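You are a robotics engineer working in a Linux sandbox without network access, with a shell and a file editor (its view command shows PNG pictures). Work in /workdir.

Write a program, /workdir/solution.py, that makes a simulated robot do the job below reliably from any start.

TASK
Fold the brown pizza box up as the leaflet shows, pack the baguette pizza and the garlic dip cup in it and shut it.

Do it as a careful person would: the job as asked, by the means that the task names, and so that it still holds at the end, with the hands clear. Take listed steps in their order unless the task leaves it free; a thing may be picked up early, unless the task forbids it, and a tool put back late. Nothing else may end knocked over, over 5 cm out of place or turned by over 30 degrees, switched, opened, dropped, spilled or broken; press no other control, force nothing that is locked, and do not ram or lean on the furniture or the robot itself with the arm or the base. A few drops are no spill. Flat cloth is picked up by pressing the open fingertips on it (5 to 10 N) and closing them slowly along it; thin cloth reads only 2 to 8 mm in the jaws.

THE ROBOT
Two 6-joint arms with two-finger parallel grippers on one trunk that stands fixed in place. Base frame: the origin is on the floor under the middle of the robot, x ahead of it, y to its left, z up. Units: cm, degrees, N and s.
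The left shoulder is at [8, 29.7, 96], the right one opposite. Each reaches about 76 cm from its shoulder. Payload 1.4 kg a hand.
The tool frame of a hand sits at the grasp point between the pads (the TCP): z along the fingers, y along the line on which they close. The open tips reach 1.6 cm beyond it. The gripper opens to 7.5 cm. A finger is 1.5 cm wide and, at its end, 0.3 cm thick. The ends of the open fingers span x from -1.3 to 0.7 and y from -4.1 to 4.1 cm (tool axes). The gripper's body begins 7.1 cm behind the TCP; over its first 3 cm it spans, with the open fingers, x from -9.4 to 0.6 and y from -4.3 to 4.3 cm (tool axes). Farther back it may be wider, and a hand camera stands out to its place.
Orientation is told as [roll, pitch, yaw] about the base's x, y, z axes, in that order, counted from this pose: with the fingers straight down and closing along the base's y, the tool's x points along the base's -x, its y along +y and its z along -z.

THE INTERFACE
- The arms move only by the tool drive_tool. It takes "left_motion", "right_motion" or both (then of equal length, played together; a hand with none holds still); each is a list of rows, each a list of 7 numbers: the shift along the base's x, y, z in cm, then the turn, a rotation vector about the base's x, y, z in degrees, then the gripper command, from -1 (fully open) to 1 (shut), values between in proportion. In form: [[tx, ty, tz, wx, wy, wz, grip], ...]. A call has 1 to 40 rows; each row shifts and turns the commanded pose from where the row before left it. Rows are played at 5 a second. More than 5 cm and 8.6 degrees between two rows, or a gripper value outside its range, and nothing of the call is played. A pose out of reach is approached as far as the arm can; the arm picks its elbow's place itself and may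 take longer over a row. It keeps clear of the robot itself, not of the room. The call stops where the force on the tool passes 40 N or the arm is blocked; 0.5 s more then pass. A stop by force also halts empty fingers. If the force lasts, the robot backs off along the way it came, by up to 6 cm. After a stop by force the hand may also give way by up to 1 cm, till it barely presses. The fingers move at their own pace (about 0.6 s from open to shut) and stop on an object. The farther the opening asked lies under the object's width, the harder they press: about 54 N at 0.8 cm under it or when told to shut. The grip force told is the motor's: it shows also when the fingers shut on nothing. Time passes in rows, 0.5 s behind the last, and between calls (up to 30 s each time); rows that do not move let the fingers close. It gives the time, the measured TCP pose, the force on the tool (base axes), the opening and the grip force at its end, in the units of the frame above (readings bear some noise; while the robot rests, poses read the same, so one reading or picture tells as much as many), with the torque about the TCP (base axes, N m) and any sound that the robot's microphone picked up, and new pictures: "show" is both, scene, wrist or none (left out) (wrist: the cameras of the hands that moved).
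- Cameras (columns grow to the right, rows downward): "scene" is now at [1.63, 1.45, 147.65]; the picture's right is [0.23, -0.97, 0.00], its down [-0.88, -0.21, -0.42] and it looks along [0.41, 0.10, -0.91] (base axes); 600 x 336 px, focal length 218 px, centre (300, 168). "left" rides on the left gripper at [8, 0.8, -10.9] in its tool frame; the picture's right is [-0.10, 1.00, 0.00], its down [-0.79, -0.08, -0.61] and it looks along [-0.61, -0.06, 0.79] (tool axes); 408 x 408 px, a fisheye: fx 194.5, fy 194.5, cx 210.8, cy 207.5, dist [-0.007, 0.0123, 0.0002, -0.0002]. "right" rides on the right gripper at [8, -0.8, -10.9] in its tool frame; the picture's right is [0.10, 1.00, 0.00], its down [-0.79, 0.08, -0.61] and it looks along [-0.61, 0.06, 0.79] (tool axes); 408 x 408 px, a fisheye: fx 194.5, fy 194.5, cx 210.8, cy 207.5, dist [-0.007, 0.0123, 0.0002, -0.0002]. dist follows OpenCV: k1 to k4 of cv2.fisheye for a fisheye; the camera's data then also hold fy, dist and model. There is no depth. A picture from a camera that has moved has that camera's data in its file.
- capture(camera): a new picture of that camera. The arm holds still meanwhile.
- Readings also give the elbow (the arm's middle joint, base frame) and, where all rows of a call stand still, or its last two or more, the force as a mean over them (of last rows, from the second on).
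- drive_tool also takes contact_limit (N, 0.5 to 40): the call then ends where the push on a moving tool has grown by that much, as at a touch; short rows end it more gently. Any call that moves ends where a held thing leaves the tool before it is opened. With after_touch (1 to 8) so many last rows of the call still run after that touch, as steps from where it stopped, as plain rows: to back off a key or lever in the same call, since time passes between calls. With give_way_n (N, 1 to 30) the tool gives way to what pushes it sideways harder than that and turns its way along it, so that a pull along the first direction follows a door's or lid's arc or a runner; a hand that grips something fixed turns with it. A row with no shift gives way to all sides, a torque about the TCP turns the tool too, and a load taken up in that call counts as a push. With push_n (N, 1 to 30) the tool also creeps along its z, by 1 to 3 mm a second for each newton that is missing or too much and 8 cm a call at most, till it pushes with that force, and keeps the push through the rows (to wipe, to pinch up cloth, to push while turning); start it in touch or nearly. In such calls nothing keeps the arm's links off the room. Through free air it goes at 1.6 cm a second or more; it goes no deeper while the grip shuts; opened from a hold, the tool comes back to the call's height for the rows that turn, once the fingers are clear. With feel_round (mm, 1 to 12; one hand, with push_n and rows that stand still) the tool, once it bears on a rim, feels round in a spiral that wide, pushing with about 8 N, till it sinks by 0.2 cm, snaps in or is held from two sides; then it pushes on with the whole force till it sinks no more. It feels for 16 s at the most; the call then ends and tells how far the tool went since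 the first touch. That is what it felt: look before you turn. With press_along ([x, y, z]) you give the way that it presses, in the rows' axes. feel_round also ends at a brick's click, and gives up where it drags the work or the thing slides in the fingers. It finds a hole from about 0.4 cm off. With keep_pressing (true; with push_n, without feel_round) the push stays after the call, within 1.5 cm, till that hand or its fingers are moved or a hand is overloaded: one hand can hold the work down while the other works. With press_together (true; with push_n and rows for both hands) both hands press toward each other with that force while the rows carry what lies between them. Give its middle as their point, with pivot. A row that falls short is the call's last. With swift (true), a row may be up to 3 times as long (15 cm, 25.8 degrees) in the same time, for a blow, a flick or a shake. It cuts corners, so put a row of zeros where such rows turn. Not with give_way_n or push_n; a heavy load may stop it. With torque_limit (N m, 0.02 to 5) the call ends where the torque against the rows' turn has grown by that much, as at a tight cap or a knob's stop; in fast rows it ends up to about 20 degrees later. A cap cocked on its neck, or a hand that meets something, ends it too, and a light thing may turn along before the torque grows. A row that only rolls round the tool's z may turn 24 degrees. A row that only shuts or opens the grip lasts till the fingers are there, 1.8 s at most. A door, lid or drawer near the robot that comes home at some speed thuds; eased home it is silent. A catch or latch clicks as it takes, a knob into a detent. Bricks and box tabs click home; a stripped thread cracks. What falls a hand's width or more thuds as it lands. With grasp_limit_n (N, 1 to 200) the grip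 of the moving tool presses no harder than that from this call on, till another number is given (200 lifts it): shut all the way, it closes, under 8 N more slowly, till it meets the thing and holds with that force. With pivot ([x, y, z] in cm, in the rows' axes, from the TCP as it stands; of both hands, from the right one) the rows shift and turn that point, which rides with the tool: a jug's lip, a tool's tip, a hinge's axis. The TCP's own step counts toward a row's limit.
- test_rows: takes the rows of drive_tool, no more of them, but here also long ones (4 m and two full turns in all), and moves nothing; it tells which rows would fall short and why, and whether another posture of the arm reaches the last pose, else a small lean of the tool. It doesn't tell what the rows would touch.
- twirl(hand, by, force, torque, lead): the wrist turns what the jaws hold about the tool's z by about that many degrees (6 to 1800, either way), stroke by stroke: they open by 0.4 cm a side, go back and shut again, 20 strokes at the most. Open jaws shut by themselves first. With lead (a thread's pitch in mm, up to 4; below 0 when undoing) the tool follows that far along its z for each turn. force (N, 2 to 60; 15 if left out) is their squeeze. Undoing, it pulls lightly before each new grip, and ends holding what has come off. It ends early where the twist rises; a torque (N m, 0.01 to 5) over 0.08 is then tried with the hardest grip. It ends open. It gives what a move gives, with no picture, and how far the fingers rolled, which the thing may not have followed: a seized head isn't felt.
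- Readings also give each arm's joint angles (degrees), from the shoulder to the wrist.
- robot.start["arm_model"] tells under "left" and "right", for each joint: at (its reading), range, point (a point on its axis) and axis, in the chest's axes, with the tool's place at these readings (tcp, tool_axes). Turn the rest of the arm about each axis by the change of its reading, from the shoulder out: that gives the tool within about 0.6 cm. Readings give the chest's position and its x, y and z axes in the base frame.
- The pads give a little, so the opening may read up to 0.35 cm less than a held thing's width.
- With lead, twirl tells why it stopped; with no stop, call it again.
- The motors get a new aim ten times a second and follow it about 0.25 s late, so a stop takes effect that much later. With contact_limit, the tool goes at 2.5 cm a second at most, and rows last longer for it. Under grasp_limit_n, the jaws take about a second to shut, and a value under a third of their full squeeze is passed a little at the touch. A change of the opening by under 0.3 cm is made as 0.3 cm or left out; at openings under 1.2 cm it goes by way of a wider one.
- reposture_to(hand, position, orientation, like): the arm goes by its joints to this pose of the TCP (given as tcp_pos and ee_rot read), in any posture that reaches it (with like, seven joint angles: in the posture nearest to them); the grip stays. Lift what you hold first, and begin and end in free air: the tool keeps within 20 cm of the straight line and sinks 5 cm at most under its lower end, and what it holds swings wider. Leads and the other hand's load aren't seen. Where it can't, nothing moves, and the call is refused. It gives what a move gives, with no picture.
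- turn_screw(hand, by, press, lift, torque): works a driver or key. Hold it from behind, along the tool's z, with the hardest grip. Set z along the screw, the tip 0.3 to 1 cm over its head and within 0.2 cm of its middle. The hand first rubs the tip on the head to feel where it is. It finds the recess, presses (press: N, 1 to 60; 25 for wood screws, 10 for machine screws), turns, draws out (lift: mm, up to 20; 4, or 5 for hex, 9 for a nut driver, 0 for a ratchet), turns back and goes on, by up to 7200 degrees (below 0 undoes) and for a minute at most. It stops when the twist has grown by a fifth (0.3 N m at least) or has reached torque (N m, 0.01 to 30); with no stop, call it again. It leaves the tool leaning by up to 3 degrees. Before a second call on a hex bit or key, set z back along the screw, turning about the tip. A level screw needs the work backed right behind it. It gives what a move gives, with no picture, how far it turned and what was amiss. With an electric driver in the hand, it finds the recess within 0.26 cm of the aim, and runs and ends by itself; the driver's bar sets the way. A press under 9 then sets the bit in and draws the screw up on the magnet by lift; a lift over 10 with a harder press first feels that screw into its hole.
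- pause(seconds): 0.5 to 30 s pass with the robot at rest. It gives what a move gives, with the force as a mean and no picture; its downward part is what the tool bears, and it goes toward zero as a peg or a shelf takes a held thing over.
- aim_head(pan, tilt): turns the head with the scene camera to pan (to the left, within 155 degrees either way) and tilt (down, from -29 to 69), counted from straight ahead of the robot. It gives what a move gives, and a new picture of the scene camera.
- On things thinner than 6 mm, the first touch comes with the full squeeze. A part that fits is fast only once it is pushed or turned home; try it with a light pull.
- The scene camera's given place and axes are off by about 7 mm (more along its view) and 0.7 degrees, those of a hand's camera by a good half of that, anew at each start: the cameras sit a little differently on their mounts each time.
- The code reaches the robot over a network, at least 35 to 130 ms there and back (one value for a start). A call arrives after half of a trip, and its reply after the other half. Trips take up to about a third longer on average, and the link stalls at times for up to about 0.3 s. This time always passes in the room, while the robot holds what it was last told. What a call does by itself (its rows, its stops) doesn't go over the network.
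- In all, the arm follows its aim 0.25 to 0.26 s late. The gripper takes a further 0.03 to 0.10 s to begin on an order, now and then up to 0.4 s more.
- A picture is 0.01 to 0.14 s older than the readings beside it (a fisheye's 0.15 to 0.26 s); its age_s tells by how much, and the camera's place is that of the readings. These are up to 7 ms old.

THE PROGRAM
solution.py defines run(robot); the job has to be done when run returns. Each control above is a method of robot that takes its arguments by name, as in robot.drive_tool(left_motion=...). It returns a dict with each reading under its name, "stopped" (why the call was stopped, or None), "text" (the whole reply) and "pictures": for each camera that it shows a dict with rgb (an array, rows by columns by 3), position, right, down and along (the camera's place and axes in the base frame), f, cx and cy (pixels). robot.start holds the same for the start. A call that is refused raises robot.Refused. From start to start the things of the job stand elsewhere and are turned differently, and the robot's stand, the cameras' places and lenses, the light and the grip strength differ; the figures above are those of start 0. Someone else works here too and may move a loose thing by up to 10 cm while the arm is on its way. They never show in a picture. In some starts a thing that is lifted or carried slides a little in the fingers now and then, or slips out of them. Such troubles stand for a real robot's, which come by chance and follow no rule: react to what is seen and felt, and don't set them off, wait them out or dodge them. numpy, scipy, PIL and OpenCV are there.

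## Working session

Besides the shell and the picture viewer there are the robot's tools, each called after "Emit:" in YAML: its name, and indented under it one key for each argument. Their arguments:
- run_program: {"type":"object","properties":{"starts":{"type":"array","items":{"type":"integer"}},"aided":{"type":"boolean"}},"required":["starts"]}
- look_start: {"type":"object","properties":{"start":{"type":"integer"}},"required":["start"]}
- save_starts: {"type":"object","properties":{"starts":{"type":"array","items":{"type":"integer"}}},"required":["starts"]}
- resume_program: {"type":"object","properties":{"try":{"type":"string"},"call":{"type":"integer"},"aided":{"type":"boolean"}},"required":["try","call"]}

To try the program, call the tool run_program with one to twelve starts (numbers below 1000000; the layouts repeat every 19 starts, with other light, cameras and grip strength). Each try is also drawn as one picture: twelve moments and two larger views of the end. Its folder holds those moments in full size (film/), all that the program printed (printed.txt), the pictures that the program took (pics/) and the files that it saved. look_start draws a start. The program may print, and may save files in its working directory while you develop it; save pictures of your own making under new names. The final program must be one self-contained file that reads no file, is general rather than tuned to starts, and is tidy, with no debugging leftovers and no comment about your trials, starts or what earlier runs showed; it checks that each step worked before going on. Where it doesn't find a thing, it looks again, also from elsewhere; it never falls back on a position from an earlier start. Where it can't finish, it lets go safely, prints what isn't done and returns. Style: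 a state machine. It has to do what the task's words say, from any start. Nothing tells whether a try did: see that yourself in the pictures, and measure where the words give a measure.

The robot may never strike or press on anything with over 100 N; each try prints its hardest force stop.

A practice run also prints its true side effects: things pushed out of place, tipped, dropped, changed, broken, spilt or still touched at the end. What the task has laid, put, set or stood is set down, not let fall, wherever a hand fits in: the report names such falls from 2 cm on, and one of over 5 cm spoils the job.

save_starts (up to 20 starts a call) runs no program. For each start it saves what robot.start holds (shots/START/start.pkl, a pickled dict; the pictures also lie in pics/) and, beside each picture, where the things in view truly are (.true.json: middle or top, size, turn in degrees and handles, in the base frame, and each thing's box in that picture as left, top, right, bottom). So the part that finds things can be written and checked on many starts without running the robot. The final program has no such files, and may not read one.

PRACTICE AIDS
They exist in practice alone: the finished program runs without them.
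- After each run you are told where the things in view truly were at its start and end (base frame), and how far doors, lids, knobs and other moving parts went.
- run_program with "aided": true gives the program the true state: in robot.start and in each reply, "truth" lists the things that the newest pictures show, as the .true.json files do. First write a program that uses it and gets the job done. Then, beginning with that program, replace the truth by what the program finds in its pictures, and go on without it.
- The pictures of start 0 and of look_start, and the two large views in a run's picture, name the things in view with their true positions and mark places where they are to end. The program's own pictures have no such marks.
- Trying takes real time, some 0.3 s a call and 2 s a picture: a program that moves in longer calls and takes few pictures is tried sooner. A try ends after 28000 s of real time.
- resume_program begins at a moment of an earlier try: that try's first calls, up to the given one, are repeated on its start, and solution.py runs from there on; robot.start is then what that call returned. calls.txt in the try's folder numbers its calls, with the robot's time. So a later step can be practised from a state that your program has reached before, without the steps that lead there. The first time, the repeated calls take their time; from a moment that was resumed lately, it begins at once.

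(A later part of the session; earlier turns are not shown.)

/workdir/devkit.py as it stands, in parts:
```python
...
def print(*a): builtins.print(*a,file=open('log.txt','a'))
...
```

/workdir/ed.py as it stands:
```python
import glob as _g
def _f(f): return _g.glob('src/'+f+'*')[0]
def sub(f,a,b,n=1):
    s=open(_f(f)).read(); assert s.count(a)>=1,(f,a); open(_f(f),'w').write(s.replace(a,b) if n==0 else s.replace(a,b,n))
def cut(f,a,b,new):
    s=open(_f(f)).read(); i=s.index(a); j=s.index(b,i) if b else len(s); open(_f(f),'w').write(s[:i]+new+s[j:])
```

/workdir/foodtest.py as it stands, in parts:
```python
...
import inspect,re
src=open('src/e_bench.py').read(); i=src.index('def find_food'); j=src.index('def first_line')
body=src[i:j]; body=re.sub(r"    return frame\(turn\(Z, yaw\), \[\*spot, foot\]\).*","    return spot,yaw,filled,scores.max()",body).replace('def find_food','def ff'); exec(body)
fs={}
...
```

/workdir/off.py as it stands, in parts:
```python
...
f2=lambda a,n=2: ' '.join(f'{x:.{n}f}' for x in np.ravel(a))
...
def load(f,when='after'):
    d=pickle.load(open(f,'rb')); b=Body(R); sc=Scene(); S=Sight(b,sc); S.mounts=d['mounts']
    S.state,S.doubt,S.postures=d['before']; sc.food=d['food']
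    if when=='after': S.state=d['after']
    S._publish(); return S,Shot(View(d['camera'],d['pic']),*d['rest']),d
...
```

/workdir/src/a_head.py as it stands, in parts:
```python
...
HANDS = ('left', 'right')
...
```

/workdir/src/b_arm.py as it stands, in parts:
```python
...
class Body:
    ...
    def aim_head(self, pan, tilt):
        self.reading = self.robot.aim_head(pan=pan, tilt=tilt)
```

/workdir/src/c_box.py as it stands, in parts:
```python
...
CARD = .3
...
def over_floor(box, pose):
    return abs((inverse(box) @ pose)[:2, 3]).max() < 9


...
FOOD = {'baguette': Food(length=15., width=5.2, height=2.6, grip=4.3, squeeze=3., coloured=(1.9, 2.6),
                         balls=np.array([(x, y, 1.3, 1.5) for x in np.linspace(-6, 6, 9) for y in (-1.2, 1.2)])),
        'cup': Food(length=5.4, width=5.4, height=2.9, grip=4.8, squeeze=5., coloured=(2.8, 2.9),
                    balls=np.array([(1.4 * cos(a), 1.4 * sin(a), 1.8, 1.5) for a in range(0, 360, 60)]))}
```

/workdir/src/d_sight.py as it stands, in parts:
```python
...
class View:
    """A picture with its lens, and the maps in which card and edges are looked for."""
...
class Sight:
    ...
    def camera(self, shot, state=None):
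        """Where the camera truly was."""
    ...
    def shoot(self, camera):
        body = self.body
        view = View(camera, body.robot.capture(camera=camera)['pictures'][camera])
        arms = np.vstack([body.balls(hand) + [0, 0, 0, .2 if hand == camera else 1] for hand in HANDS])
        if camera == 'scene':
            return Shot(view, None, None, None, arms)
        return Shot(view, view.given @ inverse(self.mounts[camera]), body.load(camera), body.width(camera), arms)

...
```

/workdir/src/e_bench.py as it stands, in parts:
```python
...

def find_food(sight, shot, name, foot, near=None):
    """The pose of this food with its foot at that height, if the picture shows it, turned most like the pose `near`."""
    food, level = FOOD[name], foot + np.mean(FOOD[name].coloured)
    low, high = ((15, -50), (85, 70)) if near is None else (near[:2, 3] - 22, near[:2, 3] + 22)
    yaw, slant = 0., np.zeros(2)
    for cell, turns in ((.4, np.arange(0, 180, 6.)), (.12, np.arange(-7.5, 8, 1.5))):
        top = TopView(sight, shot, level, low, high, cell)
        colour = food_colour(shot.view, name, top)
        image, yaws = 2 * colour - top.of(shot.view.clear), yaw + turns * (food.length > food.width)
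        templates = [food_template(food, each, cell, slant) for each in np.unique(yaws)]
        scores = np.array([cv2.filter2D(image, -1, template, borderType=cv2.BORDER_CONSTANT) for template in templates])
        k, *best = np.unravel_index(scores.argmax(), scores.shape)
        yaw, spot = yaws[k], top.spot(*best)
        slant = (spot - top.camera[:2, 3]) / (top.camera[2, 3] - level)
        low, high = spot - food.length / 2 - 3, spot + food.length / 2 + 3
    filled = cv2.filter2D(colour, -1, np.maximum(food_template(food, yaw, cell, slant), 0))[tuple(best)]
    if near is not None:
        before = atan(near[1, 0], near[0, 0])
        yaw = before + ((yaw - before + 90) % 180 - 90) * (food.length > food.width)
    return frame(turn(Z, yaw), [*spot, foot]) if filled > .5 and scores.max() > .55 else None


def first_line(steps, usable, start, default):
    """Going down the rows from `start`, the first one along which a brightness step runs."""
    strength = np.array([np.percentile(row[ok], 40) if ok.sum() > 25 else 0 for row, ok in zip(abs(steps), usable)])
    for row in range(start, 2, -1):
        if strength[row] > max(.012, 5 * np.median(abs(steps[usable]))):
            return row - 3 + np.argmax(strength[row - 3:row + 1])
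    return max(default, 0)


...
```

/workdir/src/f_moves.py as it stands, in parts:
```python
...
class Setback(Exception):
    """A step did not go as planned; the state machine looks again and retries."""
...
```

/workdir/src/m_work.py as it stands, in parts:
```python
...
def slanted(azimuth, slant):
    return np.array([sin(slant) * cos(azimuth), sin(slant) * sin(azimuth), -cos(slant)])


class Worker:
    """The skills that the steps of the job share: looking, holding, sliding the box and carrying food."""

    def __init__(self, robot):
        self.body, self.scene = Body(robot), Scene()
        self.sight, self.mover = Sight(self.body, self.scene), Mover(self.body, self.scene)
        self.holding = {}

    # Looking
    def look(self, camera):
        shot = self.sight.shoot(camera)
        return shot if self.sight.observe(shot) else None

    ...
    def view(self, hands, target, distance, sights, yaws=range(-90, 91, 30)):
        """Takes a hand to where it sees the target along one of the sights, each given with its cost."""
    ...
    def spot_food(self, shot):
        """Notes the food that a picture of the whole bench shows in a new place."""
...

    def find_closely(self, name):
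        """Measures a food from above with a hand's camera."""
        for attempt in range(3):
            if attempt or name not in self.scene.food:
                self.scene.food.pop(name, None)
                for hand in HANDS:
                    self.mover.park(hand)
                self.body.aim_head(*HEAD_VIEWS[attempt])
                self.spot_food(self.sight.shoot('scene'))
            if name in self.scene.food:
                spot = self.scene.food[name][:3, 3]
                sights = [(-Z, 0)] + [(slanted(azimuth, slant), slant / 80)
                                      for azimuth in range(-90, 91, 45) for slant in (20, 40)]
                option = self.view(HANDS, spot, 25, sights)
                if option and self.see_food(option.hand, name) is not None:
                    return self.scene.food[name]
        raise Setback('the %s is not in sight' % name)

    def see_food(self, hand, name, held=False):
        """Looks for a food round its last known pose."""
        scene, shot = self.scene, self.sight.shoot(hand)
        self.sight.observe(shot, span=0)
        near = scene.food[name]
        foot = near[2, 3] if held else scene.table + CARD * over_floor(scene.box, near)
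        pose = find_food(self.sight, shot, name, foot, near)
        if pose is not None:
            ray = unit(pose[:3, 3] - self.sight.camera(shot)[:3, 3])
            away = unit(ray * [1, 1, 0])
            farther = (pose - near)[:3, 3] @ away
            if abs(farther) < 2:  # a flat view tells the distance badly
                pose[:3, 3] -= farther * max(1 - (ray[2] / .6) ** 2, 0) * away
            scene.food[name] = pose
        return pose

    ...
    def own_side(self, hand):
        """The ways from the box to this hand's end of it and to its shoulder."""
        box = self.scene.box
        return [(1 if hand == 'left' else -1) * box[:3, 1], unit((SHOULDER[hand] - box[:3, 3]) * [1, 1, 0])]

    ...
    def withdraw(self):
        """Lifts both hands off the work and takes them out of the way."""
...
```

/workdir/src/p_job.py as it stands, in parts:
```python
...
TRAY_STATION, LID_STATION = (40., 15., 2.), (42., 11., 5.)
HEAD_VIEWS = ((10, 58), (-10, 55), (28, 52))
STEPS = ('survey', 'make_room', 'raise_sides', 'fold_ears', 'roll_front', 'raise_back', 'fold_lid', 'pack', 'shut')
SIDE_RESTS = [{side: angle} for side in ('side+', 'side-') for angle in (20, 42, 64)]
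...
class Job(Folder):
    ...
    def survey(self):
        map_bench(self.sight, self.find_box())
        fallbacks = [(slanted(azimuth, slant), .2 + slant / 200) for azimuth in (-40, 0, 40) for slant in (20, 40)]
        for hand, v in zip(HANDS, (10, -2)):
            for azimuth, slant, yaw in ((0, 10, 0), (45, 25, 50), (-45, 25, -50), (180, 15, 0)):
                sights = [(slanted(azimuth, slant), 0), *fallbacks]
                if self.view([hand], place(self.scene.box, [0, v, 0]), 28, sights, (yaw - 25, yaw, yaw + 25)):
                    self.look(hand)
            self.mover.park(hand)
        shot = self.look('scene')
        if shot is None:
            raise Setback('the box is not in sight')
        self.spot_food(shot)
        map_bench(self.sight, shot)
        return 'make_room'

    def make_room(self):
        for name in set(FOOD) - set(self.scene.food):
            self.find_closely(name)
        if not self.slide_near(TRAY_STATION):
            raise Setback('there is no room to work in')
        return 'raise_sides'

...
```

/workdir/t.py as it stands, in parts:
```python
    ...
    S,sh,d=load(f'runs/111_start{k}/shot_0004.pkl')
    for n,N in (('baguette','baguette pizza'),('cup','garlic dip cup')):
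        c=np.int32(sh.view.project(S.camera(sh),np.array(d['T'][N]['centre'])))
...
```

```bash
cd /workdir && cat > foodtest2.py <<'E'
# food detector on close looks, with exposure scaled
exec(open('off.py').read())
import re
src=open('src/e_bench.py').read(); i=src.index('def find_food'); j=src.index('def first_line')
body=src[i:j]; body=re.sub(r"    return frame\(turn\(Z, yaw\), \[\*spot, foot\]\).*","    return spot,yaw,filled,scores.max()",body).replace('def find_food','def ff'); exec(body)
N={'baguette':'baguette pizza','cup':'garlic dip cup'}
res={}
for run,gains in (('111',(1,1.15)),('101',(1,1.3,1.5))):
  for L in sorted(glob.glob(f'runs/{run}_*/log.txt')):
    for m in re.finditer(r'#(\d+) food (\w+) (\S*)',open(L).read()):
        n=m[2]; f=L.replace('log.txt',f'shot_{int(m[1]):04d}.pkl')
        try: S,sh,d=load(f)
        except FileNotFoundError: continue
        held='held' in m[3]; t=d['T'][N[n]]; near=d['food'][n]
        foot=near[2,3] if held else S.scene.table+CARD*over_floor(S.scene.box,near)
        for g in gains:
            pic=dict(d['pic'],rgb=np.uint8(np.clip(d['pic']['rgb']*g,0,255))); s2=sh._replace(view=View(d['camera'],pic))
            spot,yaw,fi,sc=ff(S,s2,n,foot,near); e=np.linalg.norm(spot-t['centre'][:2])
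            res.setdefault((run,n,'held' if held else 'box' if over_floor(S.scene.box,near) else 'table',g),[]).append((fi,sc,e,int(L.split('start')[1].split('/')[0]),int(m[1])))
for key,r in sorted(res.items()):
    r=np.array(r); print(key,len(r),'filled',f2(np.percentile(r[:,0],[0,10,50])),'score',f2(np.percentile(r[:,1],[0,10,50])),'err',f2(np.percentile(r[:,2],[50,90,100])),[(int(k),int(c)) for a,b,e,k,c in sorted(r.tolist())[:2]])
E
time python3 foodtest2.py
```

```text
('101', 'baguette', 'box', 1) 36 filled 0.80 0.87 0.96 score 1.13 1.27 1.46 err 0.36 1.19 1.34 [(136, 697), (129, 582)]
('101', 'baguette', 'box', 1.3) 36 filled 0.97 0.99 0.99 score 1.31 1.35 1.52 err 0.36 1.19 1.29 [(133, 500), (125, 642)]
('101', 'baguette', 'box', 1.5) 36 filled 0.99 0.99 1.00 score 1.32 1.36 1.53 err 0.37 1.19 1.29 [(133, 500), (124, 601)]
('101', 'baguette', 'held', 1) 21 filled 0.54 0.70 0.88 score 0.54 0.94 1.10 err 0.52 1.02 1.17 [(125, 639), (125, 343)]
('101', 'baguette', 'held', 1.3) 21 filled 0.56 0.71 0.90 score 0.58 0.99 1.16 err 0.52 1.09 1.24 [(125, 639), (125, 343)]
('101', 'baguette', 'held', 1.5) 21 filled 0.56 0.71 0.90 score 0.60 1.00 1.17 err 0.52 1.09 1.33 [(125, 639), (125, 343)]
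('101', 'baguette', 'table', 1) 53 filled 0.89 0.92 0.95 score 1.39 1.45 1.52 err 0.50 0.93 1.45 [(136, 677), (134, 25)]
('101', 'baguette', 'table', 1.3) 53 filled 0.93 0.97 0.98 score 1.42 1.55 1.58 err 0.50 0.93 1.45 [(132, 627), (125, 154)]
('101', 'baguette', 'table', 1.5) 53 filled 0.93 0.98 0.99 score 1.44 1.56 1.59 err 0.49 0.93 1.36 [(132, 627), (129, 543)]
('101', 'cup', 'box', 1) 24 filled 1.00 1.00 1.00 score 1.70 1.94 2.06 err 0.47 1.07 1.32 [(128, 622), (136, 719)]
('101', 'cup', 'box', 1.3) 24 filled 0.97 0.99 1.00 score 1.72 1.95 2.06 err 0.43 1.07 1.32 [(129, 584), (136, 719)]
('101', 'cup', 'box', 1.5) 24 filled 0.48 0.90 1.00 score 1.13 1.79 1.99 err 0.40 1.14 1.32 [(129, 584), (136, 719)]
('101', 'cup', 'held', 1) 14 filled -0.00 0.13 0.88 score 0.40 0.62 1.43 err 0.69 11.81 20.71 [(136, 708), (125, 659)]
('101', 'cup', 'held', 1.3) 14 filled 0.00 0.13 0.88 score 0.40 0.62 1.43 err 0.63 12.69 22.71 [(125, 659), (136, 708)]
('101', 'cup', 'held', 1.5) 14 filled 0.00 0.13 0.88 score 0.40 0.62 1.42 err 0.63 13.53 22.71 [(125, 659), (136, 708)]
('101', 'cup', 'table', 1) 30 filled 0.96 1.00 1.00 score 1.51 1.91 2.04 err 0.46 0.94 2.52 [(125, 653), (136, 702)]
('101', 'cup', 'table', 1.3) 30 filled 0.90 1.00 1.00 score 1.46 1.92 2.04 err 0.49 0.94 2.52 [(125, 653), (135, 544)]
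('101', 'cup', 'table', 1.5) 30 filled 0.49 0.91 1.00 score 1.31 1.85 2.00 err 0.54 0.97 2.52 [(135, 544), (129, 564)]
('111', 'baguette', 'table', 1) 24 filled 0.84 0.85 0.94 score 1.30 1.33 1.47 err 0.17 0.23 0.35 [(1106, 34), (25, 33)]
('111', 'baguette', 'table', 1.15) 24 filled 0.96 0.97 0.98 score 1.46 1.54 1.57 err 0.18 0.26 0.35 [(1019, 36), (1108, 36)]
('111', 'cup', 'table', 1) 24 filled 1.00 1.00 1.00 score 1.81 1.85 2.02 err 0.19 0.44 0.58 [(1070, 42), (1059, 40)]
('111', 'cup', 'table', 1.15) 24 filled 0.96 0.99 1.00 score 1.81 1.85 2.02 err 0.19 0.44 0.58 [(1070, 42), (1059, 40)]
real	1m0.489s
user	0m59.072s
sys	0m0.566s
```

```bash
cd /workdir && cat > e.py <<'E'
from ed import *
cut('m_','    def find_closely','    def see_food','''    def search(self, name, head_view):
        """Looks over the bench for a food, with the head and, if that does not show it, with the hands."""
        self.scene.food.pop(name, None)
        self.withdraw()
        self.body.aim_head(*head_view)
        self.spot_food(self.sight.shoot('scene'))
        for hand in HANDS[::-1]:
            beside_box = self.scene.box[:3, 3] + 20 * self.own_side(hand)[0]
            if name not in self.scene.food and self.view([hand], beside_box, 36, FROM_ABOVE):
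                self.spot_food(self.sight.shoot(hand))

    def find_closely(self, name):
        """Measures a food from above with a hand's camera."""
        for attempt, head_view in enumerate(HEAD_VIEWS):
            if attempt or name not in self.scene.food:
                self.search(name, head_view)
            if name in self.scene.food:
                option = self.view(HANDS, self.scene.food[name][:3, 3], 25, FROM_ABOVE)
                if option and self.see_food(option.hand, name) is not None:
                    return self.scene.food[name]
        raise Setback('the %s is not in sight' % name)

''')
sub('m_','''class Worker:''','''FROM_ABOVE = [(-Z, 0)] + [(slanted(azimuth, slant), slant / 80) for azimuth in range(-90, 91, 45) for slant in (20, 40)]
HEAD_VIEWS = ((10, 58), (-10, 55), (28, 52))


class Worker:''')
sub('p_','''HEAD_VIEWS = ((10, 58), (-10, 55), (28, 52))
''','')
sub('p_','''        for name in set(FOOD) - set(self.scene.food):
            self.find_closely(name)
        if not self.slide_near''','''        if not self.slide_near''')
sub('p_','''        shot = self.look('scene')
        if shot is None:''','''        for name in set(FOOD) - set(self.scene.food):  # or the map would take it for clutter
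            self.find_closely(name)
            self.withdraw()
        shot = self.look('scene')
        if shot is None:''')
E
python3 e.py; cat src/b_arm.py | sed -n 1,241p
```

```text
# ---------------------------------------------------------------- the arms

SHOULDER = {'left': np.array([6., 30., 96.]), 'right': np.array([6., -30., 96.])}
UPPER, FORE, FORE_BEND, WRIST, HAND_LEN, HAND_OFF = 26.4, 25.22, 13.76, 7.4, 16.62, 4.41
JOINT_STIFFNESS = np.radians([80., 80, 80, 10, 10, 10])  # N m per degree
TIP, OPEN = 1.6, 7.5
FINGERS_DOWN = np.diag([-1., 1, -1])
CAMERA_AT = np.array([8., 0, -10.9])
SHUT_FINGERS = np.array([(x, s * (.3 + .28 * up), -up) for up in np.arange(0, 4.5, .25)
                         for x in np.linspace(.6, -.6 - .9 * up, 4) for s in (-1, 1)])  # their hull, from the tip
Links = namedtuple('Links', 'tool axes points')


def other(hand):
    return HANDS[hand == 'left']


def joints_of(hand, T):
    """The six joint angles for a tool pose; out of reach, the arm is stretched."""
    R = T[:3, :3]
    W = T[:3, 3] - R @ [HAND_OFF, 0, HAND_LEN] - SHOULDER[hand]
    q1 = atan(W[1], W[0])
    out, side = np.array([cos(q1), sin(q1), 0]), np.array([-sin(q1), cos(q1), 0])
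    across = R[:, 2] @ side
    d = unit(R[:, 2] - across * side)
    k = cross(d, side)
    J = W - WRIST * d - 2 * out
    span = np.hypot(J @ out, J[2])
    bend = np.degrees(np.arccos(np.clip((span ** 2 - UPPER ** 2 - FORE ** 2) / (2 * UPPER * FORE), -1, 1)))
    q2 = atan(J @ out, J[2]) - atan(FORE * sin(bend), UPPER + FORE * cos(bend))
    q3 = bend + FORE_BEND
    q4 = 180 - atan(d @ out, -d[2]) - q2 - q3
    q5 = np.degrees(np.arcsin(np.clip(across, -1, 1)))
    q6 = atan(R[:, 1] @ k, -R[:, 0] @ k)
    return np.array([q1, q2, q3, q4, q5, q6])


def leeway(q):
    """The least margin to a joint's limit or to the stretched elbow."""
    return min(q[2] - FORE_BEND - 8, 175 - q[2], 88 - abs(q[3]), 88 - abs(q[4]), 118 - abs(q[5]))


def links_of(hand, q):
    """The tool pose and the joints' axes at these joint angles."""
    out, side = np.array([cos(q[0]), sin(q[0]), 0]), np.array([-sin(q[0]), cos(q[0]), 0])
    fore, pitch = q[1] + q[2] - FORE_BEND, 180 - q[1] - q[2] - q[3]
    S = SHOULDER[hand] + 2 * out
    E = S + UPPER * (sin(q[1]) * out + cos(q[1]) * Z)
    J = E + FORE * (sin(fore) * out + cos(fore) * Z)
    d = sin(pitch) * out - cos(pitch) * Z
    W, k = J + WRIST * d, cross(d, side)
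    z = cos(q[4]) * d + sin(q[4]) * side
    x = -cos(q[5]) * k + sin(q[5]) * cross(k, z)
    tool = frame(np.array([x, cross(z, x), z]).T, W + HAND_OFF * x + HAND_LEN * z)
    return Links(tool, np.array([Z, side, side, side, k, z]), np.array([SHOULDER[hand], S, E, J, W, W]))


def torques(links, force, at):
    return (np.cross(at - links.points, force) * links.axes).sum(1) / 100


def weight_torques(links):
    _, S, E, J, W, _ = links.points
    total = np.zeros(6)
    for weight, at, carried_by in ((10, place(links.tool, [-3.5, 0, -12]), 6), (4, W, 4),
                                   (10, (E + 2 * J) / 3, 3), (15, (S + 2 * E) / 3, 2)):
        total[:carried_by] += torques(links, -weight * Z, at)[:carried_by]
    return total


class Arm:
    """Relates where the tool is read to where it truly is.

    The errors are six joint offsets, the mount's tilt (2) and shift (3), the give of the elbow and of the
    wrist under load, the turn (3) and shift (3) of the camera, and six offsets that hold only near one posture.
    """
    USUAL = np.r_[np.zeros(11), .2, .45, np.zeros(12)]
    SPREAD = np.r_[(1, 1.5, 1.5, 3, 2, 2), (1, 1, 1, .7, .5), (.15, .25),
                   (.35, .35, .35, .25, .25, .45), (.15, .15, .2, .4, .4, .4)]
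    CAMERA, PASSING = slice(13, 19), slice(19, 25)

    def __init__(self, hand):
        self.hand = hand
        self.errors = self.USUAL.copy()

    def _mount(self, errors):
        S = SHOULDER[self.hand]
        return frame(np.eye(3), S) @ nudge(np.r_[errors[6:8], 0, errors[8:11]]) @ frame(np.eye(3), -S)

    @staticmethod
    def _give(errors):
        return np.array([0, 0, errors[11], errors[12], errors[12], errors[12]])

    def true_pose(self, read, load=0., errors=None):
        errors = self.errors if errors is None else errors
        q = joints_of(self.hand, read)
        links = links_of(self.hand, q)
        sag = self._give(errors) * (weight_torques(links) + load)
        bent = links_of(self.hand, q + errors[:6] + errors[self.PASSING] + sag).tool
        return self._mount(errors) @ bent @ inverse(links.tool) @ read

    def command(self, T, force=None, at=None):
        """Joint angles to ask for so that the tool is truly at T and exerts `force` at the point `at`."""
        back = inverse(self._mount(self.errors))
        q = joints_of(self.hand, back @ T)
        links, give = links_of(self.hand, q), self._give(self.errors)
        q = q - self.errors[:6] - self.errors[self.PASSING] - give * weight_torques(links)
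        if force is not None:
            q = q + torques(links, force, place(back, at)) * (1 / JOINT_STIFFNESS + give)
        return q


def placed_balls(pose, balls):
    return np.c_[place(pose, balls[:, :3]), balls[:, 3]]


def hand_balls(width):
    """Spheres (x, y, z, radius) in the tool's frame that cover the gripper and its camera."""
    balls = [(x, y, -7.8, 1.3) for x in (-8.2, -5.7, -3.1, -.5) for y in (-3.2, -1.1, 1.1, 3.2)]
    balls += [(-4.4, 0, z, 3.2) for z in (-10.5, -13, -15.5)]
    balls += [(x, 0, -12, .9) for x in (0, 1.5, 3, 4.5, 6)] + [(8.6, 0, -11.8, 2.2)]
    finger = ((-.7, 1.1, -5.8, 1.4), (-3, 1.1, -5.8, 1.4), (-5.3, 1.1, -5.8, 1.4), (-7.8, 1.1, -6.2, 1.5),
              (-.4, .8, -3.4, 1), (-2.2, .8, -3.4, 1), (-4, .7, -3.6, .9), (-.2, .5, -1.6, .7),
              (-1.4, .5, -1.6, .7), (-2.5, .5, -1.9, .6), (0, .3, -.2, .5), (-1.2, .3, -.2, .5), (0, .15, 1.1, .4))
    balls += [(x, s * (width / 2 + y), z, r) for s in (-1, 1) for x, y, z, r in finger]
    return np.array(balls)


def arm_balls(hand, q, width):
    """Spheres over the hand and wrist, and spheres over the upper arm and forearm."""
    links = links_of(hand, q)
    _, S, E, J, W, _ = links.points
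    side, k = links.axes[1], links.axes[4]
    wrist = [[*(J + 1.5 * side), 4], [*(J - 1.5 * side), 4], [*(W + 3.5 * k), 3.8], [*(W + 8 * k), 4.2], [*W, 3.6]]
    knee = E + 6 * (sin(q[1] + q[2] - 90) * cross(side, Z) + cos(q[1] + q[2] - 90) * Z)
    t = np.linspace(0, 1, 6)[:, None]
    return (np.vstack([placed_balls(links.tool, hand_balls(width)), wrist]),
            np.vstack([np.c_[S + t * (E - S), 4.5 + 1.5 * t], np.c_[knee + t * (J - knee), 5.2 - 1.4 * t]]))


def body_gap(hand, q, width):
    """How far the hand is from the zone that the robot keeps free round its platform, mast and upper arm."""
    balls, arm = arm_balls(hand, q, width)
    platform = np.hypot(np.maximum(balls[:, 0] - 16.5, 0), np.maximum(balls[:, 2] - 89, 0))
    mast = np.hypot(balls[:, 0], balls[:, 1]) - 13
    return min((np.minimum(platform, mast) - balls[:, 3]).min(), gap(balls[:-5], arm[:6])) - .9


def gap(A, B):
    return (cdist(A[:, :3], B[:, :3]) - A[:, None, 3] - B[None, :, 3]).min(initial=99.)


Goal = namedtuple('Goal', 'pose width force at', defaults=[None] * 4)


class Body:
    """Drives the two arms to true poses and keeps the newest readings."""

    def __init__(self, robot):
        self.robot, self.reading = robot, robot.start
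        self.arms = {hand: Arm(hand) for hand in HANDS}
        self.aim = {hand: self.read_pose(hand) for hand in HANDS}
        self.opening = {hand: min(self.width(hand), OPEN) for hand in HANDS}
        self.clicks = 0

    def read_pose(self, hand):
        R = Rotation.from_euler('xyz', self.reading[hand + '_ee_rot'], degrees=True).as_matrix()
        return frame(R @ FINGERS_DOWN, self.reading[hand + '_tcp_pos'])

    def load(self, hand):
        return (joints_of(hand, self.read_pose(hand)) - joints_of(hand, self.aim[hand])) * JOINT_STIFFNESS

    def pose(self, hand):
        return self.arms[hand].true_pose(self.read_pose(hand), self.load(hand))

    def joints(self, hand):
        return joints_of(hand, self.pose(hand))

    def balls(self, hand):
        return np.vstack(arm_balls(hand, self.joints(hand), self.width(hand)))

    def width(self, hand):
        return self.reading[hand + '_gripper_width']

    def squeeze(self, hand):
        return self.reading[hand + '_grasp_force']

    def _row(self, hand, step):
        return [*map(float, step), float(np.clip(1 - 2 * self.opening[hand] / OPEN, -1, 1))]

    def _rows_to(self, hand, aim, speed, spin):
        step = step_between(self.aim[hand], aim)
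        n = int(max(np.linalg.norm(step[:3]) / speed, np.linalg.norm(step[3:]) / spin)) + 1
        self.aim[hand] = aim
        return [self._row(hand, step / n)] * n

    def _play(self, hand, rows, **options):
        """Tells whether all the rows were played."""
        for first in range(0, len(rows), 40):
            self.reading = self.robot.drive_tool(**{hand + '_motion': rows[first:first + 40]}, **options)
            self._listen()
            short = HANDS if self.reading['stopped'] else [hand] * (hand + ' hand out of reach' in self.reading['text'])
            self.aim.update({each: self.read_pose(each) for each in short})
            if short:
                return False
        return True

    def move(self, hand, *goals, speed=2., spin=7., wait=0, **options):
        """Takes the hand through the goals, and tells whether it got to the last."""
        rows, idle, braced = [], other(hand), self.aim[other(hand)]
        for goal in goals:
            if goal.width is not None:
                self.opening[hand] = goal.width
            aim = self.aim[hand]
            if goal.pose is not None:
                aim = links_of(hand, self.arms[hand].command(goal.pose, goal.force, goal.at)).tool
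            rows += self._rows_to(hand, aim, speed, spin)
        if self._play(hand, rows + [self._row(hand, np.zeros(6))] * wait, **options):
            return True
        if apart(self.aim[idle], braced)[0] > .7:  # a stop slackens the other arm too
            self._play(idle, self._rows_to(idle, braced, 1., 4.))
        return False

    def strayed(self, hand):
        """In free air: tells whether the tool rests off its aim, and then counts on from where it is."""
        shift, spin = apart(self.aim[hand], self.read_pose(hand))
        if shift < .7 and spin < 2.2:
            return False
        self.aim[hand] = self.read_pose(hand)
        return True

    def pause(self, seconds):
        self.reading = self.robot.pause(seconds=seconds)
        self._listen()

    def _listen(self):
        self.clicks += sum(line.count('click') for line in self.reading['text'].split('\n') if line.startswith('heard'))

    def aim_head(self, pan, tilt):
        self.reading = self.robot.aim_head(pan=pan, tilt=tilt)
```

```bash
cd /workdir && cat mock.py fuzz.py M; cat src/l_layout.py
```

```text
# offline smoke test: ideal arm, no pictures.  mock.py until layouts...
import sys
exec(open('off.py').read())
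NAMES={'baguette':'baguette pizza','cup':'garlic dip cup'}
xyy=lambda T: f2([T[0,3],T[1,3],atan(T[1,0],T[0,0])],0)
class Mock:
    class Refused(Exception): pass
    def __init__(s,k):
        s.start=pickle.load(open(f'shots/{k}/start.pkl','rb')); s.r=dict(s.start,stopped=None,text='heard: click, click'); s.t=0; s.n=0; s.P={}
    def aim_head(s,**a): return dict(s.r)
    def pause(s,seconds): s.t+=seconds; return dict(s.r)
    def capture(s,camera): return s.start
    def drive_tool(s,**a):
        s.n+=1
        for h in HANDS:
            rows=a.get(h+'_motion')
            if rows is None: continue
            assert 1<=len(rows)<=40
            T=s.P.get(h,frame(Rotation.from_euler('xyz',s.r[h+'_ee_rot'],degrees=True).as_matrix()@FINGERS_DOWN,s.r[h+'_tcp_pos']))
            for r in rows:
                assert np.linalg.norm(r[:3])<5 and np.linalg.norm(r[3:6])<8.6 and abs(r[6])<=1
                T=frame(Rotation.from_rotvec(r[3:6],degrees=True).as_matrix()@T[:3,:3],T[:3,3]+r[:3])
            s.P[h]=T; s.r[h+'_tcp_pos']=list(T[:3,3]); s.r[h+'_ee_rot']=list(Rotation.from_matrix(T[:3,:3]@FINGERS_DOWN).as_euler('xyz',degrees=True))
            s.r[h+'_gripper_width']=(1-rows[-1][6])*OPEN/2; n=len(rows)
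        s.t+=n/5+.7
        return dict(s.r)
real_find=find_food
def trial(k,until):
    global find_food
    m=Mock(k); job=Job(m); S,sc=job.sight,job.scene; find_food=real_find
    f=glob.glob(f'runs/*_start{k}/shot_0004.pkl')
    if f: S0,sh,d=load(f[-1]); S.state=S0.state.copy(); S._publish()
    else: sh=S.shoot('scene'); S.reconsider(sh,())
    T={t['name']:t for f in glob.glob(f'shots/{k}/pics/*.true.json') for t in json.load(open(f))['things']}
    for n,N in NAMES.items():
        if N in T: sc.food[n]=frame(turn(Z,T[N]['yaw']*(n!='cup')),[*T[N]['centre'][:2],sc.table])
    for n in FOOD:
        p=real_find(S,sh,n,sc.table)
        if p is not None: sc.food[n]=p
    map_bench(S,sh); out=[f'{k}: edge {sc.front_edge} {sc.right_edge}']
    def observe(shot,**a): m.t+=.3; S.doubt=np.diag(np.minimum(np.diag(S.doubt),1)); return True
    S.observe=observe; S.shoot=lambda c: c; S.camera=lambda shot,state=None: frame(np.eye(3),[45,0,140]); job.spot_food=lambda s: None; find_food=lambda s,shot,n,foot,near=None,**k: sc.food.get(n)
    job.recover=None; job.find_box=lambda: job.withdraw(); job.check_held=lambda h,n: None
    def slide(st,f=job.slide): out.append('slide>'+xyy(st)); f(st)
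    def carry(n,p,f=job.bring): out.append(n[:3]+' '+xyy(sc.food[n])+f' ({len(p)})'); f(n,p); out[-1]+='>'+xyy(sc.food[n])
    job.slide,job.bring=slide,carry
    Stroke.anchor=lambda *a: None
    def pw(h,roll,f=job.pinch_wall): f(h,roll); job.body.reading[h+'_gripper_width']=m.r[h+'_gripper_width']=.9; job.body.clicks=-4; out.append(f'roll {roll.u} {roll.roll}')
    job.pinch_wall=pw
    if 'patch_mock' in globals(): patch_mock(job,m,out)
    st='make_room'; t=time.time()
    try:
        for h in HANDS: job.mover.park(h)
        for _ in range(25):
            if st in (until,'done'): break
            st=getattr(job,st)()
    except Setback as e:
        out.append(f'SETBACK in {st}: {e}'); pickle.dump((vars(sc),S.state),open(f'/tmp/fail{k}.pkl','wb'))
    if os.environ.get('DRAW'): draw(job,k)
    print(' | '.join(out),f'[{m.n} calls {m.t:.0f}s cpu {time.time()-t:.0f}s]',flush=True)
import os
ims=[]
def draw(job,k):
    sc=job.scene; im=np.full((280,440,3),255,np.uint8); q=lambda x,y:(int((70-y)*4),int((85-x)*4))
    cv2.line(im,q(sc.front_edge,80),q(sc.front_edge,sc.right_edge),(255,0,0)); cv2.line(im,q(85,sc.right_edge),q(sc.front_edge,sc.right_edge),(255,0,0))
    for b in np.vstack([sc.clutter[sc.clutter[:,2]<sc.table+2],sc.food_balls()]): cv2.circle(im,q(*b[:2]),int(4*b[3]),(0,0,255))
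    for p in place(sc.box,sc.box_points()): cv2.circle(im,q(*p[:2]),1,(200,120,0))
    cv2.putText(im,str(k),(4,16),0,.6,(0,0,0),2); ims.append(im); grid(list(ims),3)
if os.path.exists('mock2.py'): exec(open('mock2.py').read())
for k in sys.argv[2:]: trial(int(k),sys.argv[1])
# fuzz.py seed...: the mock with one thing moved by somebody
import sys
seeds=sys.argv[1:]; sys.argv=['m','done']
exec(open('mock.py').read().replace("st=getattr(job,st)()","st=step(job,st,out)"))
base=patch_mock
def patch_mock(job,m,out):
    base(job,m,out); rng=RNG; sc=job.scene; S=job.sight; job.fails=Counter()
    what=rng.choice(['box','baguette','cup','baguette','cup']); left=[rng.integers(1,45) if what=='box' else rng.integers(1,3) if rng.random()<.3 else 1]
    def shift():
        a=rng.uniform(0,360); return rng.uniform(4,10)*np.array([cos(a),sin(a),0])
    def free(n,p):
        L=Layout(sc); sp=Layout.spine(n,p)
        return sc.within_edges(sp)>3 and L.outside(L.own,sc.box,sp).min()>3 and cdist(sp,L.low[:,:2]).min(initial=99)>5 and all(cdist(sp,Layout.spine(o,q)).min()>5.6 for o,q in sc.food.items() if o!=n)
    def pick(h,n,c,f=job.pick):
        if n==what:
            left[0]-=1
            if left[0]==0 or left[0]>0 and job.step=='pack':
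                left[0]=-1
                for _ in range(200):
                    p=frame(np.eye(3),shift())@sc.food[n]
                    if free(n,p): sc.food[n]=p; out.append(f'!!{n} to '+xyy(p)); break
        f(h,n,c)
    def sees(h,f=job.sees_box):
        if what=='box':
            left[0]-=1
            if left[0]<=0 and left[0]>-99 and not job.holding:
                left[0]=-100; old=sc.box; L=Layout(sc)
                for _ in range(200):
                    p=frame(np.eye(3),shift())@old@frame(turn(Z,rng.uniform(-15,15)),0*Z)
                    if sc.within_edges(place(p,[(u,v,0) for u in(-9,9) for v in(-9,9)]))>0 and L.outside(L.own,p,L.low).min(initial=99)>1 and all(L.outside(L.own,p,Layout.spine(o,sc.food[o])).min()>2.8 for o in sc.loose()):
                        S.box_may_move(0,0,p); out.append(f'!!box in {job.step} to '+xyy(p)); break
        return f(h)
    job.pick,job.sees_box=pick,sees
def step(job,st,out):
    job.step=st
    try: return getattr(job,st)()
    except Setback as e:
        job.fails[st]+=1; out.append(f'({e})')
        if job.fails[st]>3: raise
        job.withdraw(); return st
for s in seeds:
    RNG=np.random.default_rng(int(s)); print(s,end=' ')
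    try: trial(int(s)%19,'done')
    except Exception as e:
        import traceback; print('CRASH',repr(e),' < '.join(f'{f.name}:{f.line[:60]}' for f in traceback.extract_tb(e.__traceback__)[::-1][:3]))
#!/bin/sh
export OMP_NUM_THREADS=1 OPENBLAS_NUM_THREADS=1
python3 mock.py $1 0 2 4 6 8 10 12 14 16 18 > /tmp/m0 2>&1 & python3 mock.py $1 1 3 5 7 9 11 13 15 17 > /tmp/m1 2>&1; wait; cat /tmp/m0 /tmp/m1 | cut -c1-260


# ---------------------------------------------------------------- sharing out the table

class Layout:
    """Finds places for the box, and for the loose food that is in the way there."""
    # Rectangles in the box's frame as (half width, from v, to v)
    BLANK = [(13.6, -15, 14.4), (9.3, -19.1, 35.6), (12.2, 14, 31.5)]
    WORK = [(15.5, -9, 31), (14, -16.5, 0), (9.5, -20, 37), (6.5, -28, 0)]
    BOX, BOX_WORK = [(9.6, -10, 35.6), (12.2, 14, 31.5)], [(11, -12, 37), (14, 14, 31), (5, -19, 0)]

    def __init__(self, scene):
        self.scene, self.loose = scene, scene.loose()
        self.own, self.work = (self.BLANK, self.WORK) if scene.angles['front'] < 70 else (self.BOX, self.BOX_WORK)
        self.low = scene.clutter[scene.clutter[:, 2] < scene.table + 2]

    @cached_property
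    def spots(self):
        return {name: self._spots(name) for name in self.loose}

    @staticmethod
    def outside(rectangles, box, points):
        """Seen from above, how far the points are outside the rectangles."""
        u, v = np.moveaxis((points[..., :2] - box[:2, 3]) @ box[:2, :2], -1, 0)
        offs = [(abs(u) - half, np.maximum(v0 - v, v - v1)) for half, v0, v1 in rectangles]
        return np.min([np.hypot(*np.maximum(off, 0)) + np.minimum(np.maximum(*off), 0) for off in offs], 0)

    @staticmethod
    def spine(name, pose):
        """Points along a food's middle; it reaches half its width beyond them."""
        half = (FOOD[name].length - FOOD[name].width) / 2
        return place(pose, np.outer(np.linspace(-half, half, 5), X))[:, :2]

    @staticmethod
    def _distances(spines, spine):
        return np.linalg.norm(spines[:, :, None] - spine, axis=-1).min((1, 2))

    def _carrying_costs(self, name, poses):
        return np.linalg.norm(poses[:, :2, 3] - self.scene.food[name][:2, 3], axis=1) / 60

    def _spots(self, name):
        """Poses on the free table, with their spines and their margins to the edges and the clutter."""
        scene, radius = self.scene, FOOD[name].width / 2
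        grid = np.mgrid[28:67:1.5, scene.right_edge + radius + .8:14:1.2, 0:180:30 if name == 'baguette' else 180]
        poses = np.array([frame(turn(Z, yaw), [x, y, scene.table]) for x, y, yaw in grid.reshape(3, -1).T])
        spines = np.array([self.spine(name, pose) for pose in poses])
        from_clutter = cdist(spines.reshape(-1, 2), self.low[:, :2]).min(1, initial=99).reshape(-1, 5) - 4
        from_edges = (spines - [scene.front_edge, scene.right_edge - .5]).min(2)
        margins = np.minimum(from_edges, from_clutter).min(1) - radius
        return poses[margins > 1], spines[margins > 1], margins[margins > 1]

    def _leeway(self, name, spines, station):
        """How far a food is from the work at the station and from the box's way there."""
        ways = [self.outside(self.own, between(self.scene.box, station, t), spines) for t in (.33, .67)]
        return np.min([self.outside(self.work, station, spines), *ways], 0).min(-1) - FOOD[name].width / 2

    def _places(self, name, station, others):
        """Poses for a food, the cheapest first, that keep off the spines of the others."""
        poses, spines, margins = self.spots[name]
        margins = np.minimum(margins, self._leeway(name, spines, station) + .2)
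        margins = np.minimum(margins, self.outside(self.own, self.scene.box, spines).min(1) - 2.9)
        for spine in others:
            margins = np.minimum(margins, self._distances(spines, spine) - 6.8)
        costs = (self._carrying_costs(name, poses)
                 + np.maximum(poses[:, 0, 3] - 55, 0) / 25 + np.maximum(2.5 - margins, 0) / 5)
        return [(poses[k], costs[k]) for k in np.argsort(costs) if margins[k] > .7]

    def nearer(self, name):
        """Free places within easy reach for a food, each with its cost."""
        poses, spines, margins = self.spots[name]
        margins = np.minimum(margins, self.outside(self.own, self.scene.box, spines).min(1) - 5)
        for each in self.loose:
            distances = self._distances(spines, self.spine(each, self.scene.food[each]))
            margins = np.minimum(margins, distances - 6.8 * (each != name))
        costs = self._carrying_costs(name, poses) + abs(poses[:, 0, 3] - 42) / 15
        return [(poses[k], costs[k]) for k in np.argsort(costs) if margins[k] > 1.2]

    def in_the_way(self, station, slack=0.):
        return [name for name in self.loose
                if self._leeway(name, self.spine(name, self.scene.food[name]), station) < -slack]

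    def borne(self, station):
        """How far the spots at which the fingers pin the card lie within the table's edges."""
        pinned = [(-7.8, -9, 0), (-7.8, 7, 0), (-7, 23.5, 0), (0, self.own[1][1] - 1.5, 0)]
        return self.scene.within_edges(place(station, pinned))

    def clearing(self, station):
        """The cost of clearing a station, and the moves for it: each a food with the places that it may go to."""
        now = {name: self.spine(name, self.scene.food[name]) for name in self.loose}
        in_the_way = self.in_the_way(station)
        if not in_the_way:
            return 0, []
        plans = [(np.inf, [])]
        for order in [in_the_way[:1]] * (len(in_the_way) == 1) + [self.loose, self.loose[::-1]] * (len(self.loose) > 1):
            ends, moves = {name: now[name] for name in self.loose if name not in order}, {}
            for name in sorted(order):  # the long baguette has the first choice
                earlier = [now[n] for n in order[order.index(name) + 1:]]
                moves[name] = self._places(name, station, [*ends.values(), *earlier])
                if not moves[name]:
                    break
                ends[name] = self.spine(name, moves[name][0][0])
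            else:
                plans.append((sum(1 + moves[name][0][1] for name in order), [(name, moves[name]) for name in order]))
        return min(plans, key=lambda plan: plan[0])

    def stations(self, near, count=180):
        """Places for the box that the table bears and that can be cleared, the best first."""
        scene, found = self.scene, []
        for x, y, yaw in np.mgrid[34:50:1., 5:22:2., -6:20:4.].reshape(3, -1).T:
            pose = frame(turn(Z, yaw), [x, y, scene.table])
            if self.borne(pose) > 1:
                cramped = max(2 - self.outside(self.work, pose, self.low).min(initial=99), 0)
                found.append((np.linalg.norm(([x, y, yaw] - near) * [1, .5, .35]) + 3 * cramped, pose))
        found = sorted(found, key=lambda pair: pair[0])[:count]
        found = [(cost + self.clearing(pose)[0], pose) for cost, pose in found]
        return [pose for cost, pose in sorted(found, key=lambda pair: pair[0]) if cost < np.inf]
```

```bash
cd /workdir && tail -32 runs/102_start145/calls.txt | cut -c1-200; ls runs/102_start145/pics | tail -22; cat runs/102_start145/printed.txt; ls runs/103_start145/state*; cat mock2.py; grep -n "def press_tabs" -A42 src/n_folder.py
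```

```text
343 890.5 s capture
344 891.9 s drive_tool
345 896.5 s drive_tool
346 898.1 s pause
347 900.4 s drive_tool
348 903.4 s drive_tool
349 904.6 s drive_tool
350 905.9 s drive_tool
351 908.7 s drive_tool
352 910.0 s drive_tool
353 911.3 s aim_head
354 911.5 s capture
355 916.3 s drive_tool
356 917.5 s drive_tool
357 918.9 s aim_head
358 919.1 s capture
359 923.9 s drive_tool
360 925.3 s aim_head
361 925.5 s capture
362 930.7 s drive_tool
363 932.2 s aim_head
364 932.4 s capture
365 937.6 s drive_tool
366 939.0 s aim_head
367 939.1 s capture
368 944.0 s drive_tool
369 945.4 s aim_head
370 945.5 s capture
371 950.2 s drive_tool
372 951.6 s aim_head
373 951.7 s capture
374 955.8 s drive_tool
raise_back: no free way for the right hand
raise_back: no free way for the right hand
raise_back: no free way for the right hand
raise_back: no free way for the right hand
raise_back: no free way for the right hand
raise_back: no free way for the right hand
raise_back: no free way for the right hand
raise_back: no free way for the right hand
Not done: raise_back, fold_lid, pack, shut
runs/103_start145/state_203.pkl
runs/103_start145/state_23.pkl
runs/103_start145/state_299.pkl
runs/103_start145/state_355.pkl
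runs/103_start145/state_71.pkl
def patch_mock(job,m,out):
    def expect(spread,f=job.sight.expect,**a):
        if len(a)==1 and list(a)[0][1:4]=='ear': a={k:80 for k in a}; f(1,**{'side'+list(a)[0][-1]:80})
        if len(a)==1 and list(a)[0][:4]=='wing': a={k:60 if v<55 else 89 for k,v in a.items()}; f(1,back=40,lid=13,flap=3)
        if list(a)==['flap'] and a['flap']>40: a={'flap':64}
        if a==dict(back=40,lid=22): a=dict(back=41,lid=17)
        f(spread,**a)
    job.sight.expect=expect
    Stroke.gain=lambda s: (6 if s.end<100 and s.bend>70 else max(.6*(s.end-11)-s.bend,0))/.8
    Roll.turned=lambda s,t,w: setattr(s,'o',getattr(s,'o',38)+22) or s.o
    def hold(option,f=job.hold):
        try: return f(option)
        except Setback as e:
            if 'slipped' in str(e): return True
            raise
    job.hold=hold
181:    def press_tabs(self):
182-        """Presses on the wall's top until both tabs have clicked into their slots."""
183-        for shift, force in ((0, 25), (0, 31), (.35, 31), (-.35, 31), (0, 34), (.7, 31), (-.7, 31)):
184-            press = self.body.clicks < 2 and self.plan_ridge(NOTHING, -.5, shift, force)
185-            if press:
186-                with suppress(Setback):
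187-                    if self.hold(press):
188-                        self.body.pause(1 if self.body.clicks > 1 else 6)
189-                self.let_go(['left'])
190-        if self.body.clicks < 2:
191-            raise Setback('the tabs do not click')
192-
193-    def find_front(self):
194-        """Measures the front wall after it has been let go unlocked."""
195-        for name, spread in zip(FRONT, (6, 2, 9, 6, 6)):
196-            self.sight.may_bend(spread, **{name: 1})
197-        self.inspect('front', 'inner', within=4)
198-
199-    # The back wall
200-
201-    def with_floor_held(self, option, avoid, least):
202-        """A move of the left hand on the lid, with a hold of the right one on the tray's floor."""
203-        if option is None:
204-            return None
205-        spots = [(0, -2, CARD), (3, -2, CARD), (0, -4, CARD), (3, -4.5, CARD)]
206-        hold = self.plan_hold('right', spots, -20 * Z, np.vstack([avoid, swept(option)]), least, (20, 35, 45))
207-        return hold and (option, hold)
208-
209-    def plan_lid(self, least):
210-        scene = self.scene
211-        obstacles = scene.obstacles(LID)
212-        push = self.mover.choose([Option('left', LidPush(scene, 130, u, rolls, 1), cost + abs(u) / 20)
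213-                                  for u in (0, 3, -3) for rolls, cost in LidPush.ROLLS], obstacles, least=least)
214-        move = push
215-        if push and scene.opened() < LidPush.LOWEST:
216-            lifts = [Option('left', LidLift(scene, top, roll, flip), abs(roll) / 100 + (80 - top) / 30)
217-                     for top in (80, 70, 60) for roll in ROLLS for flip in (1, -1)]
218-            move = self.mover.choose(lifts, obstacles, least=least)
219-        return move and self.with_floor_held(move, np.vstack([scene.lid_balls(100, 115, 132), swept(push)]), least)
220-
221-    def lift_lid(self):
222-        """Bends the back wall and the lid up past upright; they then stay raised at a slant."""
223-        scene, body, sight = self.scene, self.body, self.sightls: cannot access 'runs/102_start145/pics': No such file or directory
```

```bash
cd /workdir && ls runs/102_start145 runs/102_start145/film; sed -n 120,180p src/n_folder.py; df -h /workdir | tail -1
```

```text
runs/102_start145:
calls.txt
film.png
printed.txt
solution.py
                end = min(end + (wanted + 4 - scene.angles[ear]) / .58, 172)
        raise Setback('an ear does not stay in')

    # The front wall

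    def plan_ridge(self, avoid, least, shift=0., force=30.):
        """A press of the left hand on the front wall's top that keeps off the spheres `avoid`."""
        u, v = self.scene.box[:3, :2].T
        options = [Option('left', RidgePress(self.scene.box, R, along, shift, force), 2 * cost + (1 + R[:, 0] @ v))
                   for along in (7, 5) for R, cost in free_axes([v, unit(v + u)], (10, 20, 30)) if R[:, 0] @ v < -.7]
        return self.mover.choose(options, np.vstack([self.scene.obstacles(FRONT), avoid]), least=least)

    def plan_roll(self, least):
        scene = self.scene
        for u in (-5, -3):
            options = [Option('right', Roll(scene, u, roll), abs(roll + 20) / 70) for roll in (0, -15, -22, -28)]
            roll = self.mover.choose(options, scene.obstacles(FRONT), least=least)
            spots = [(u / 2, v, CARD) for v in (4, 7)]
            hold = roll and self.plan_hold('left', spots, -26 * Z - 4 * scene.box[:3, 1], swept(roll), least)
            if hold and self.plan_ridge(taken_by('right', roll.move.pinching()) + [0, 0, 0, 1.8], least):
                return roll, hold
        return None

    def roll_over(self):
        """Raises the front wall and turns the inner wall down; the right hand is left holding the two together."""
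        body = self.body
        hand, roll, _ = self.set_up(self.plan_roll)
        roll.box, self.front_raised = self.scene.box, True
        body.move(hand, roll.hover(), roll.landing()[0])
        body.move(hand, *roll.landing()[1:], speed=.7, wait=2)
        body.move(hand, *roll.raising(), speed=1, spin=3, wait=1)
        over, stalls = roll.over, 0
        while over < 140 and stalls < 3:
            goals = [roll.turning(o, min(o / 10, 8) + 2.5 * stalls) for o in np.linspace(over, over + 22, 3)[1:]]
            body.move(hand, *goals, speed=.8, spin=3, wait=2, grasp_limit_n=20)
            over, before = roll.turned(body.pose(hand), body.width(hand)), over
            stalls += over < before + 5
        if over > 115:
            self.pinch_wall(hand, roll)
        self.holding[hand] = roll
        self.mover.busy.add(hand)
        self.sight.box_may_move(.4, 1.5)
        if not .5 < body.width(hand) < 1.5:
            self.let_go([hand])
            raise Setback('the inner wall does not roll over')
        self.let_go(['left'])
        self.sight.expect(1.5, **Roll.PINCHED)

    def pinch_wall(self, hand, roll):
        """Shuts the jaws on the two walls: hard if the tabs scrape on the floor, then lightly so that they can sink."""
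        body = self.body
        if body.width(hand) > 1.6:
            body.move(hand, roll.straddling(), speed=.6, spin=3, wait=4)
        for squeeze in (14, 22, 30, 36, 42):
            body.move(hand, roll.pinching(), speed=.4, spin=3, wait=6, grasp_limit_n=squeeze)
            if body.width(hand) < 1.15:
                break
        if body.squeeze(hand) > 17:
            body.move(hand, roll.pinching(opening=1.4), wait=3)
        body.move(hand, roll.pinching(8, Roll.HELD), wait=6, grasp_limit_n=14)

/dev/vda        252G   11G   72G  13% /ls: cannot access 'runs/102_start145/film': No such file or directory
```

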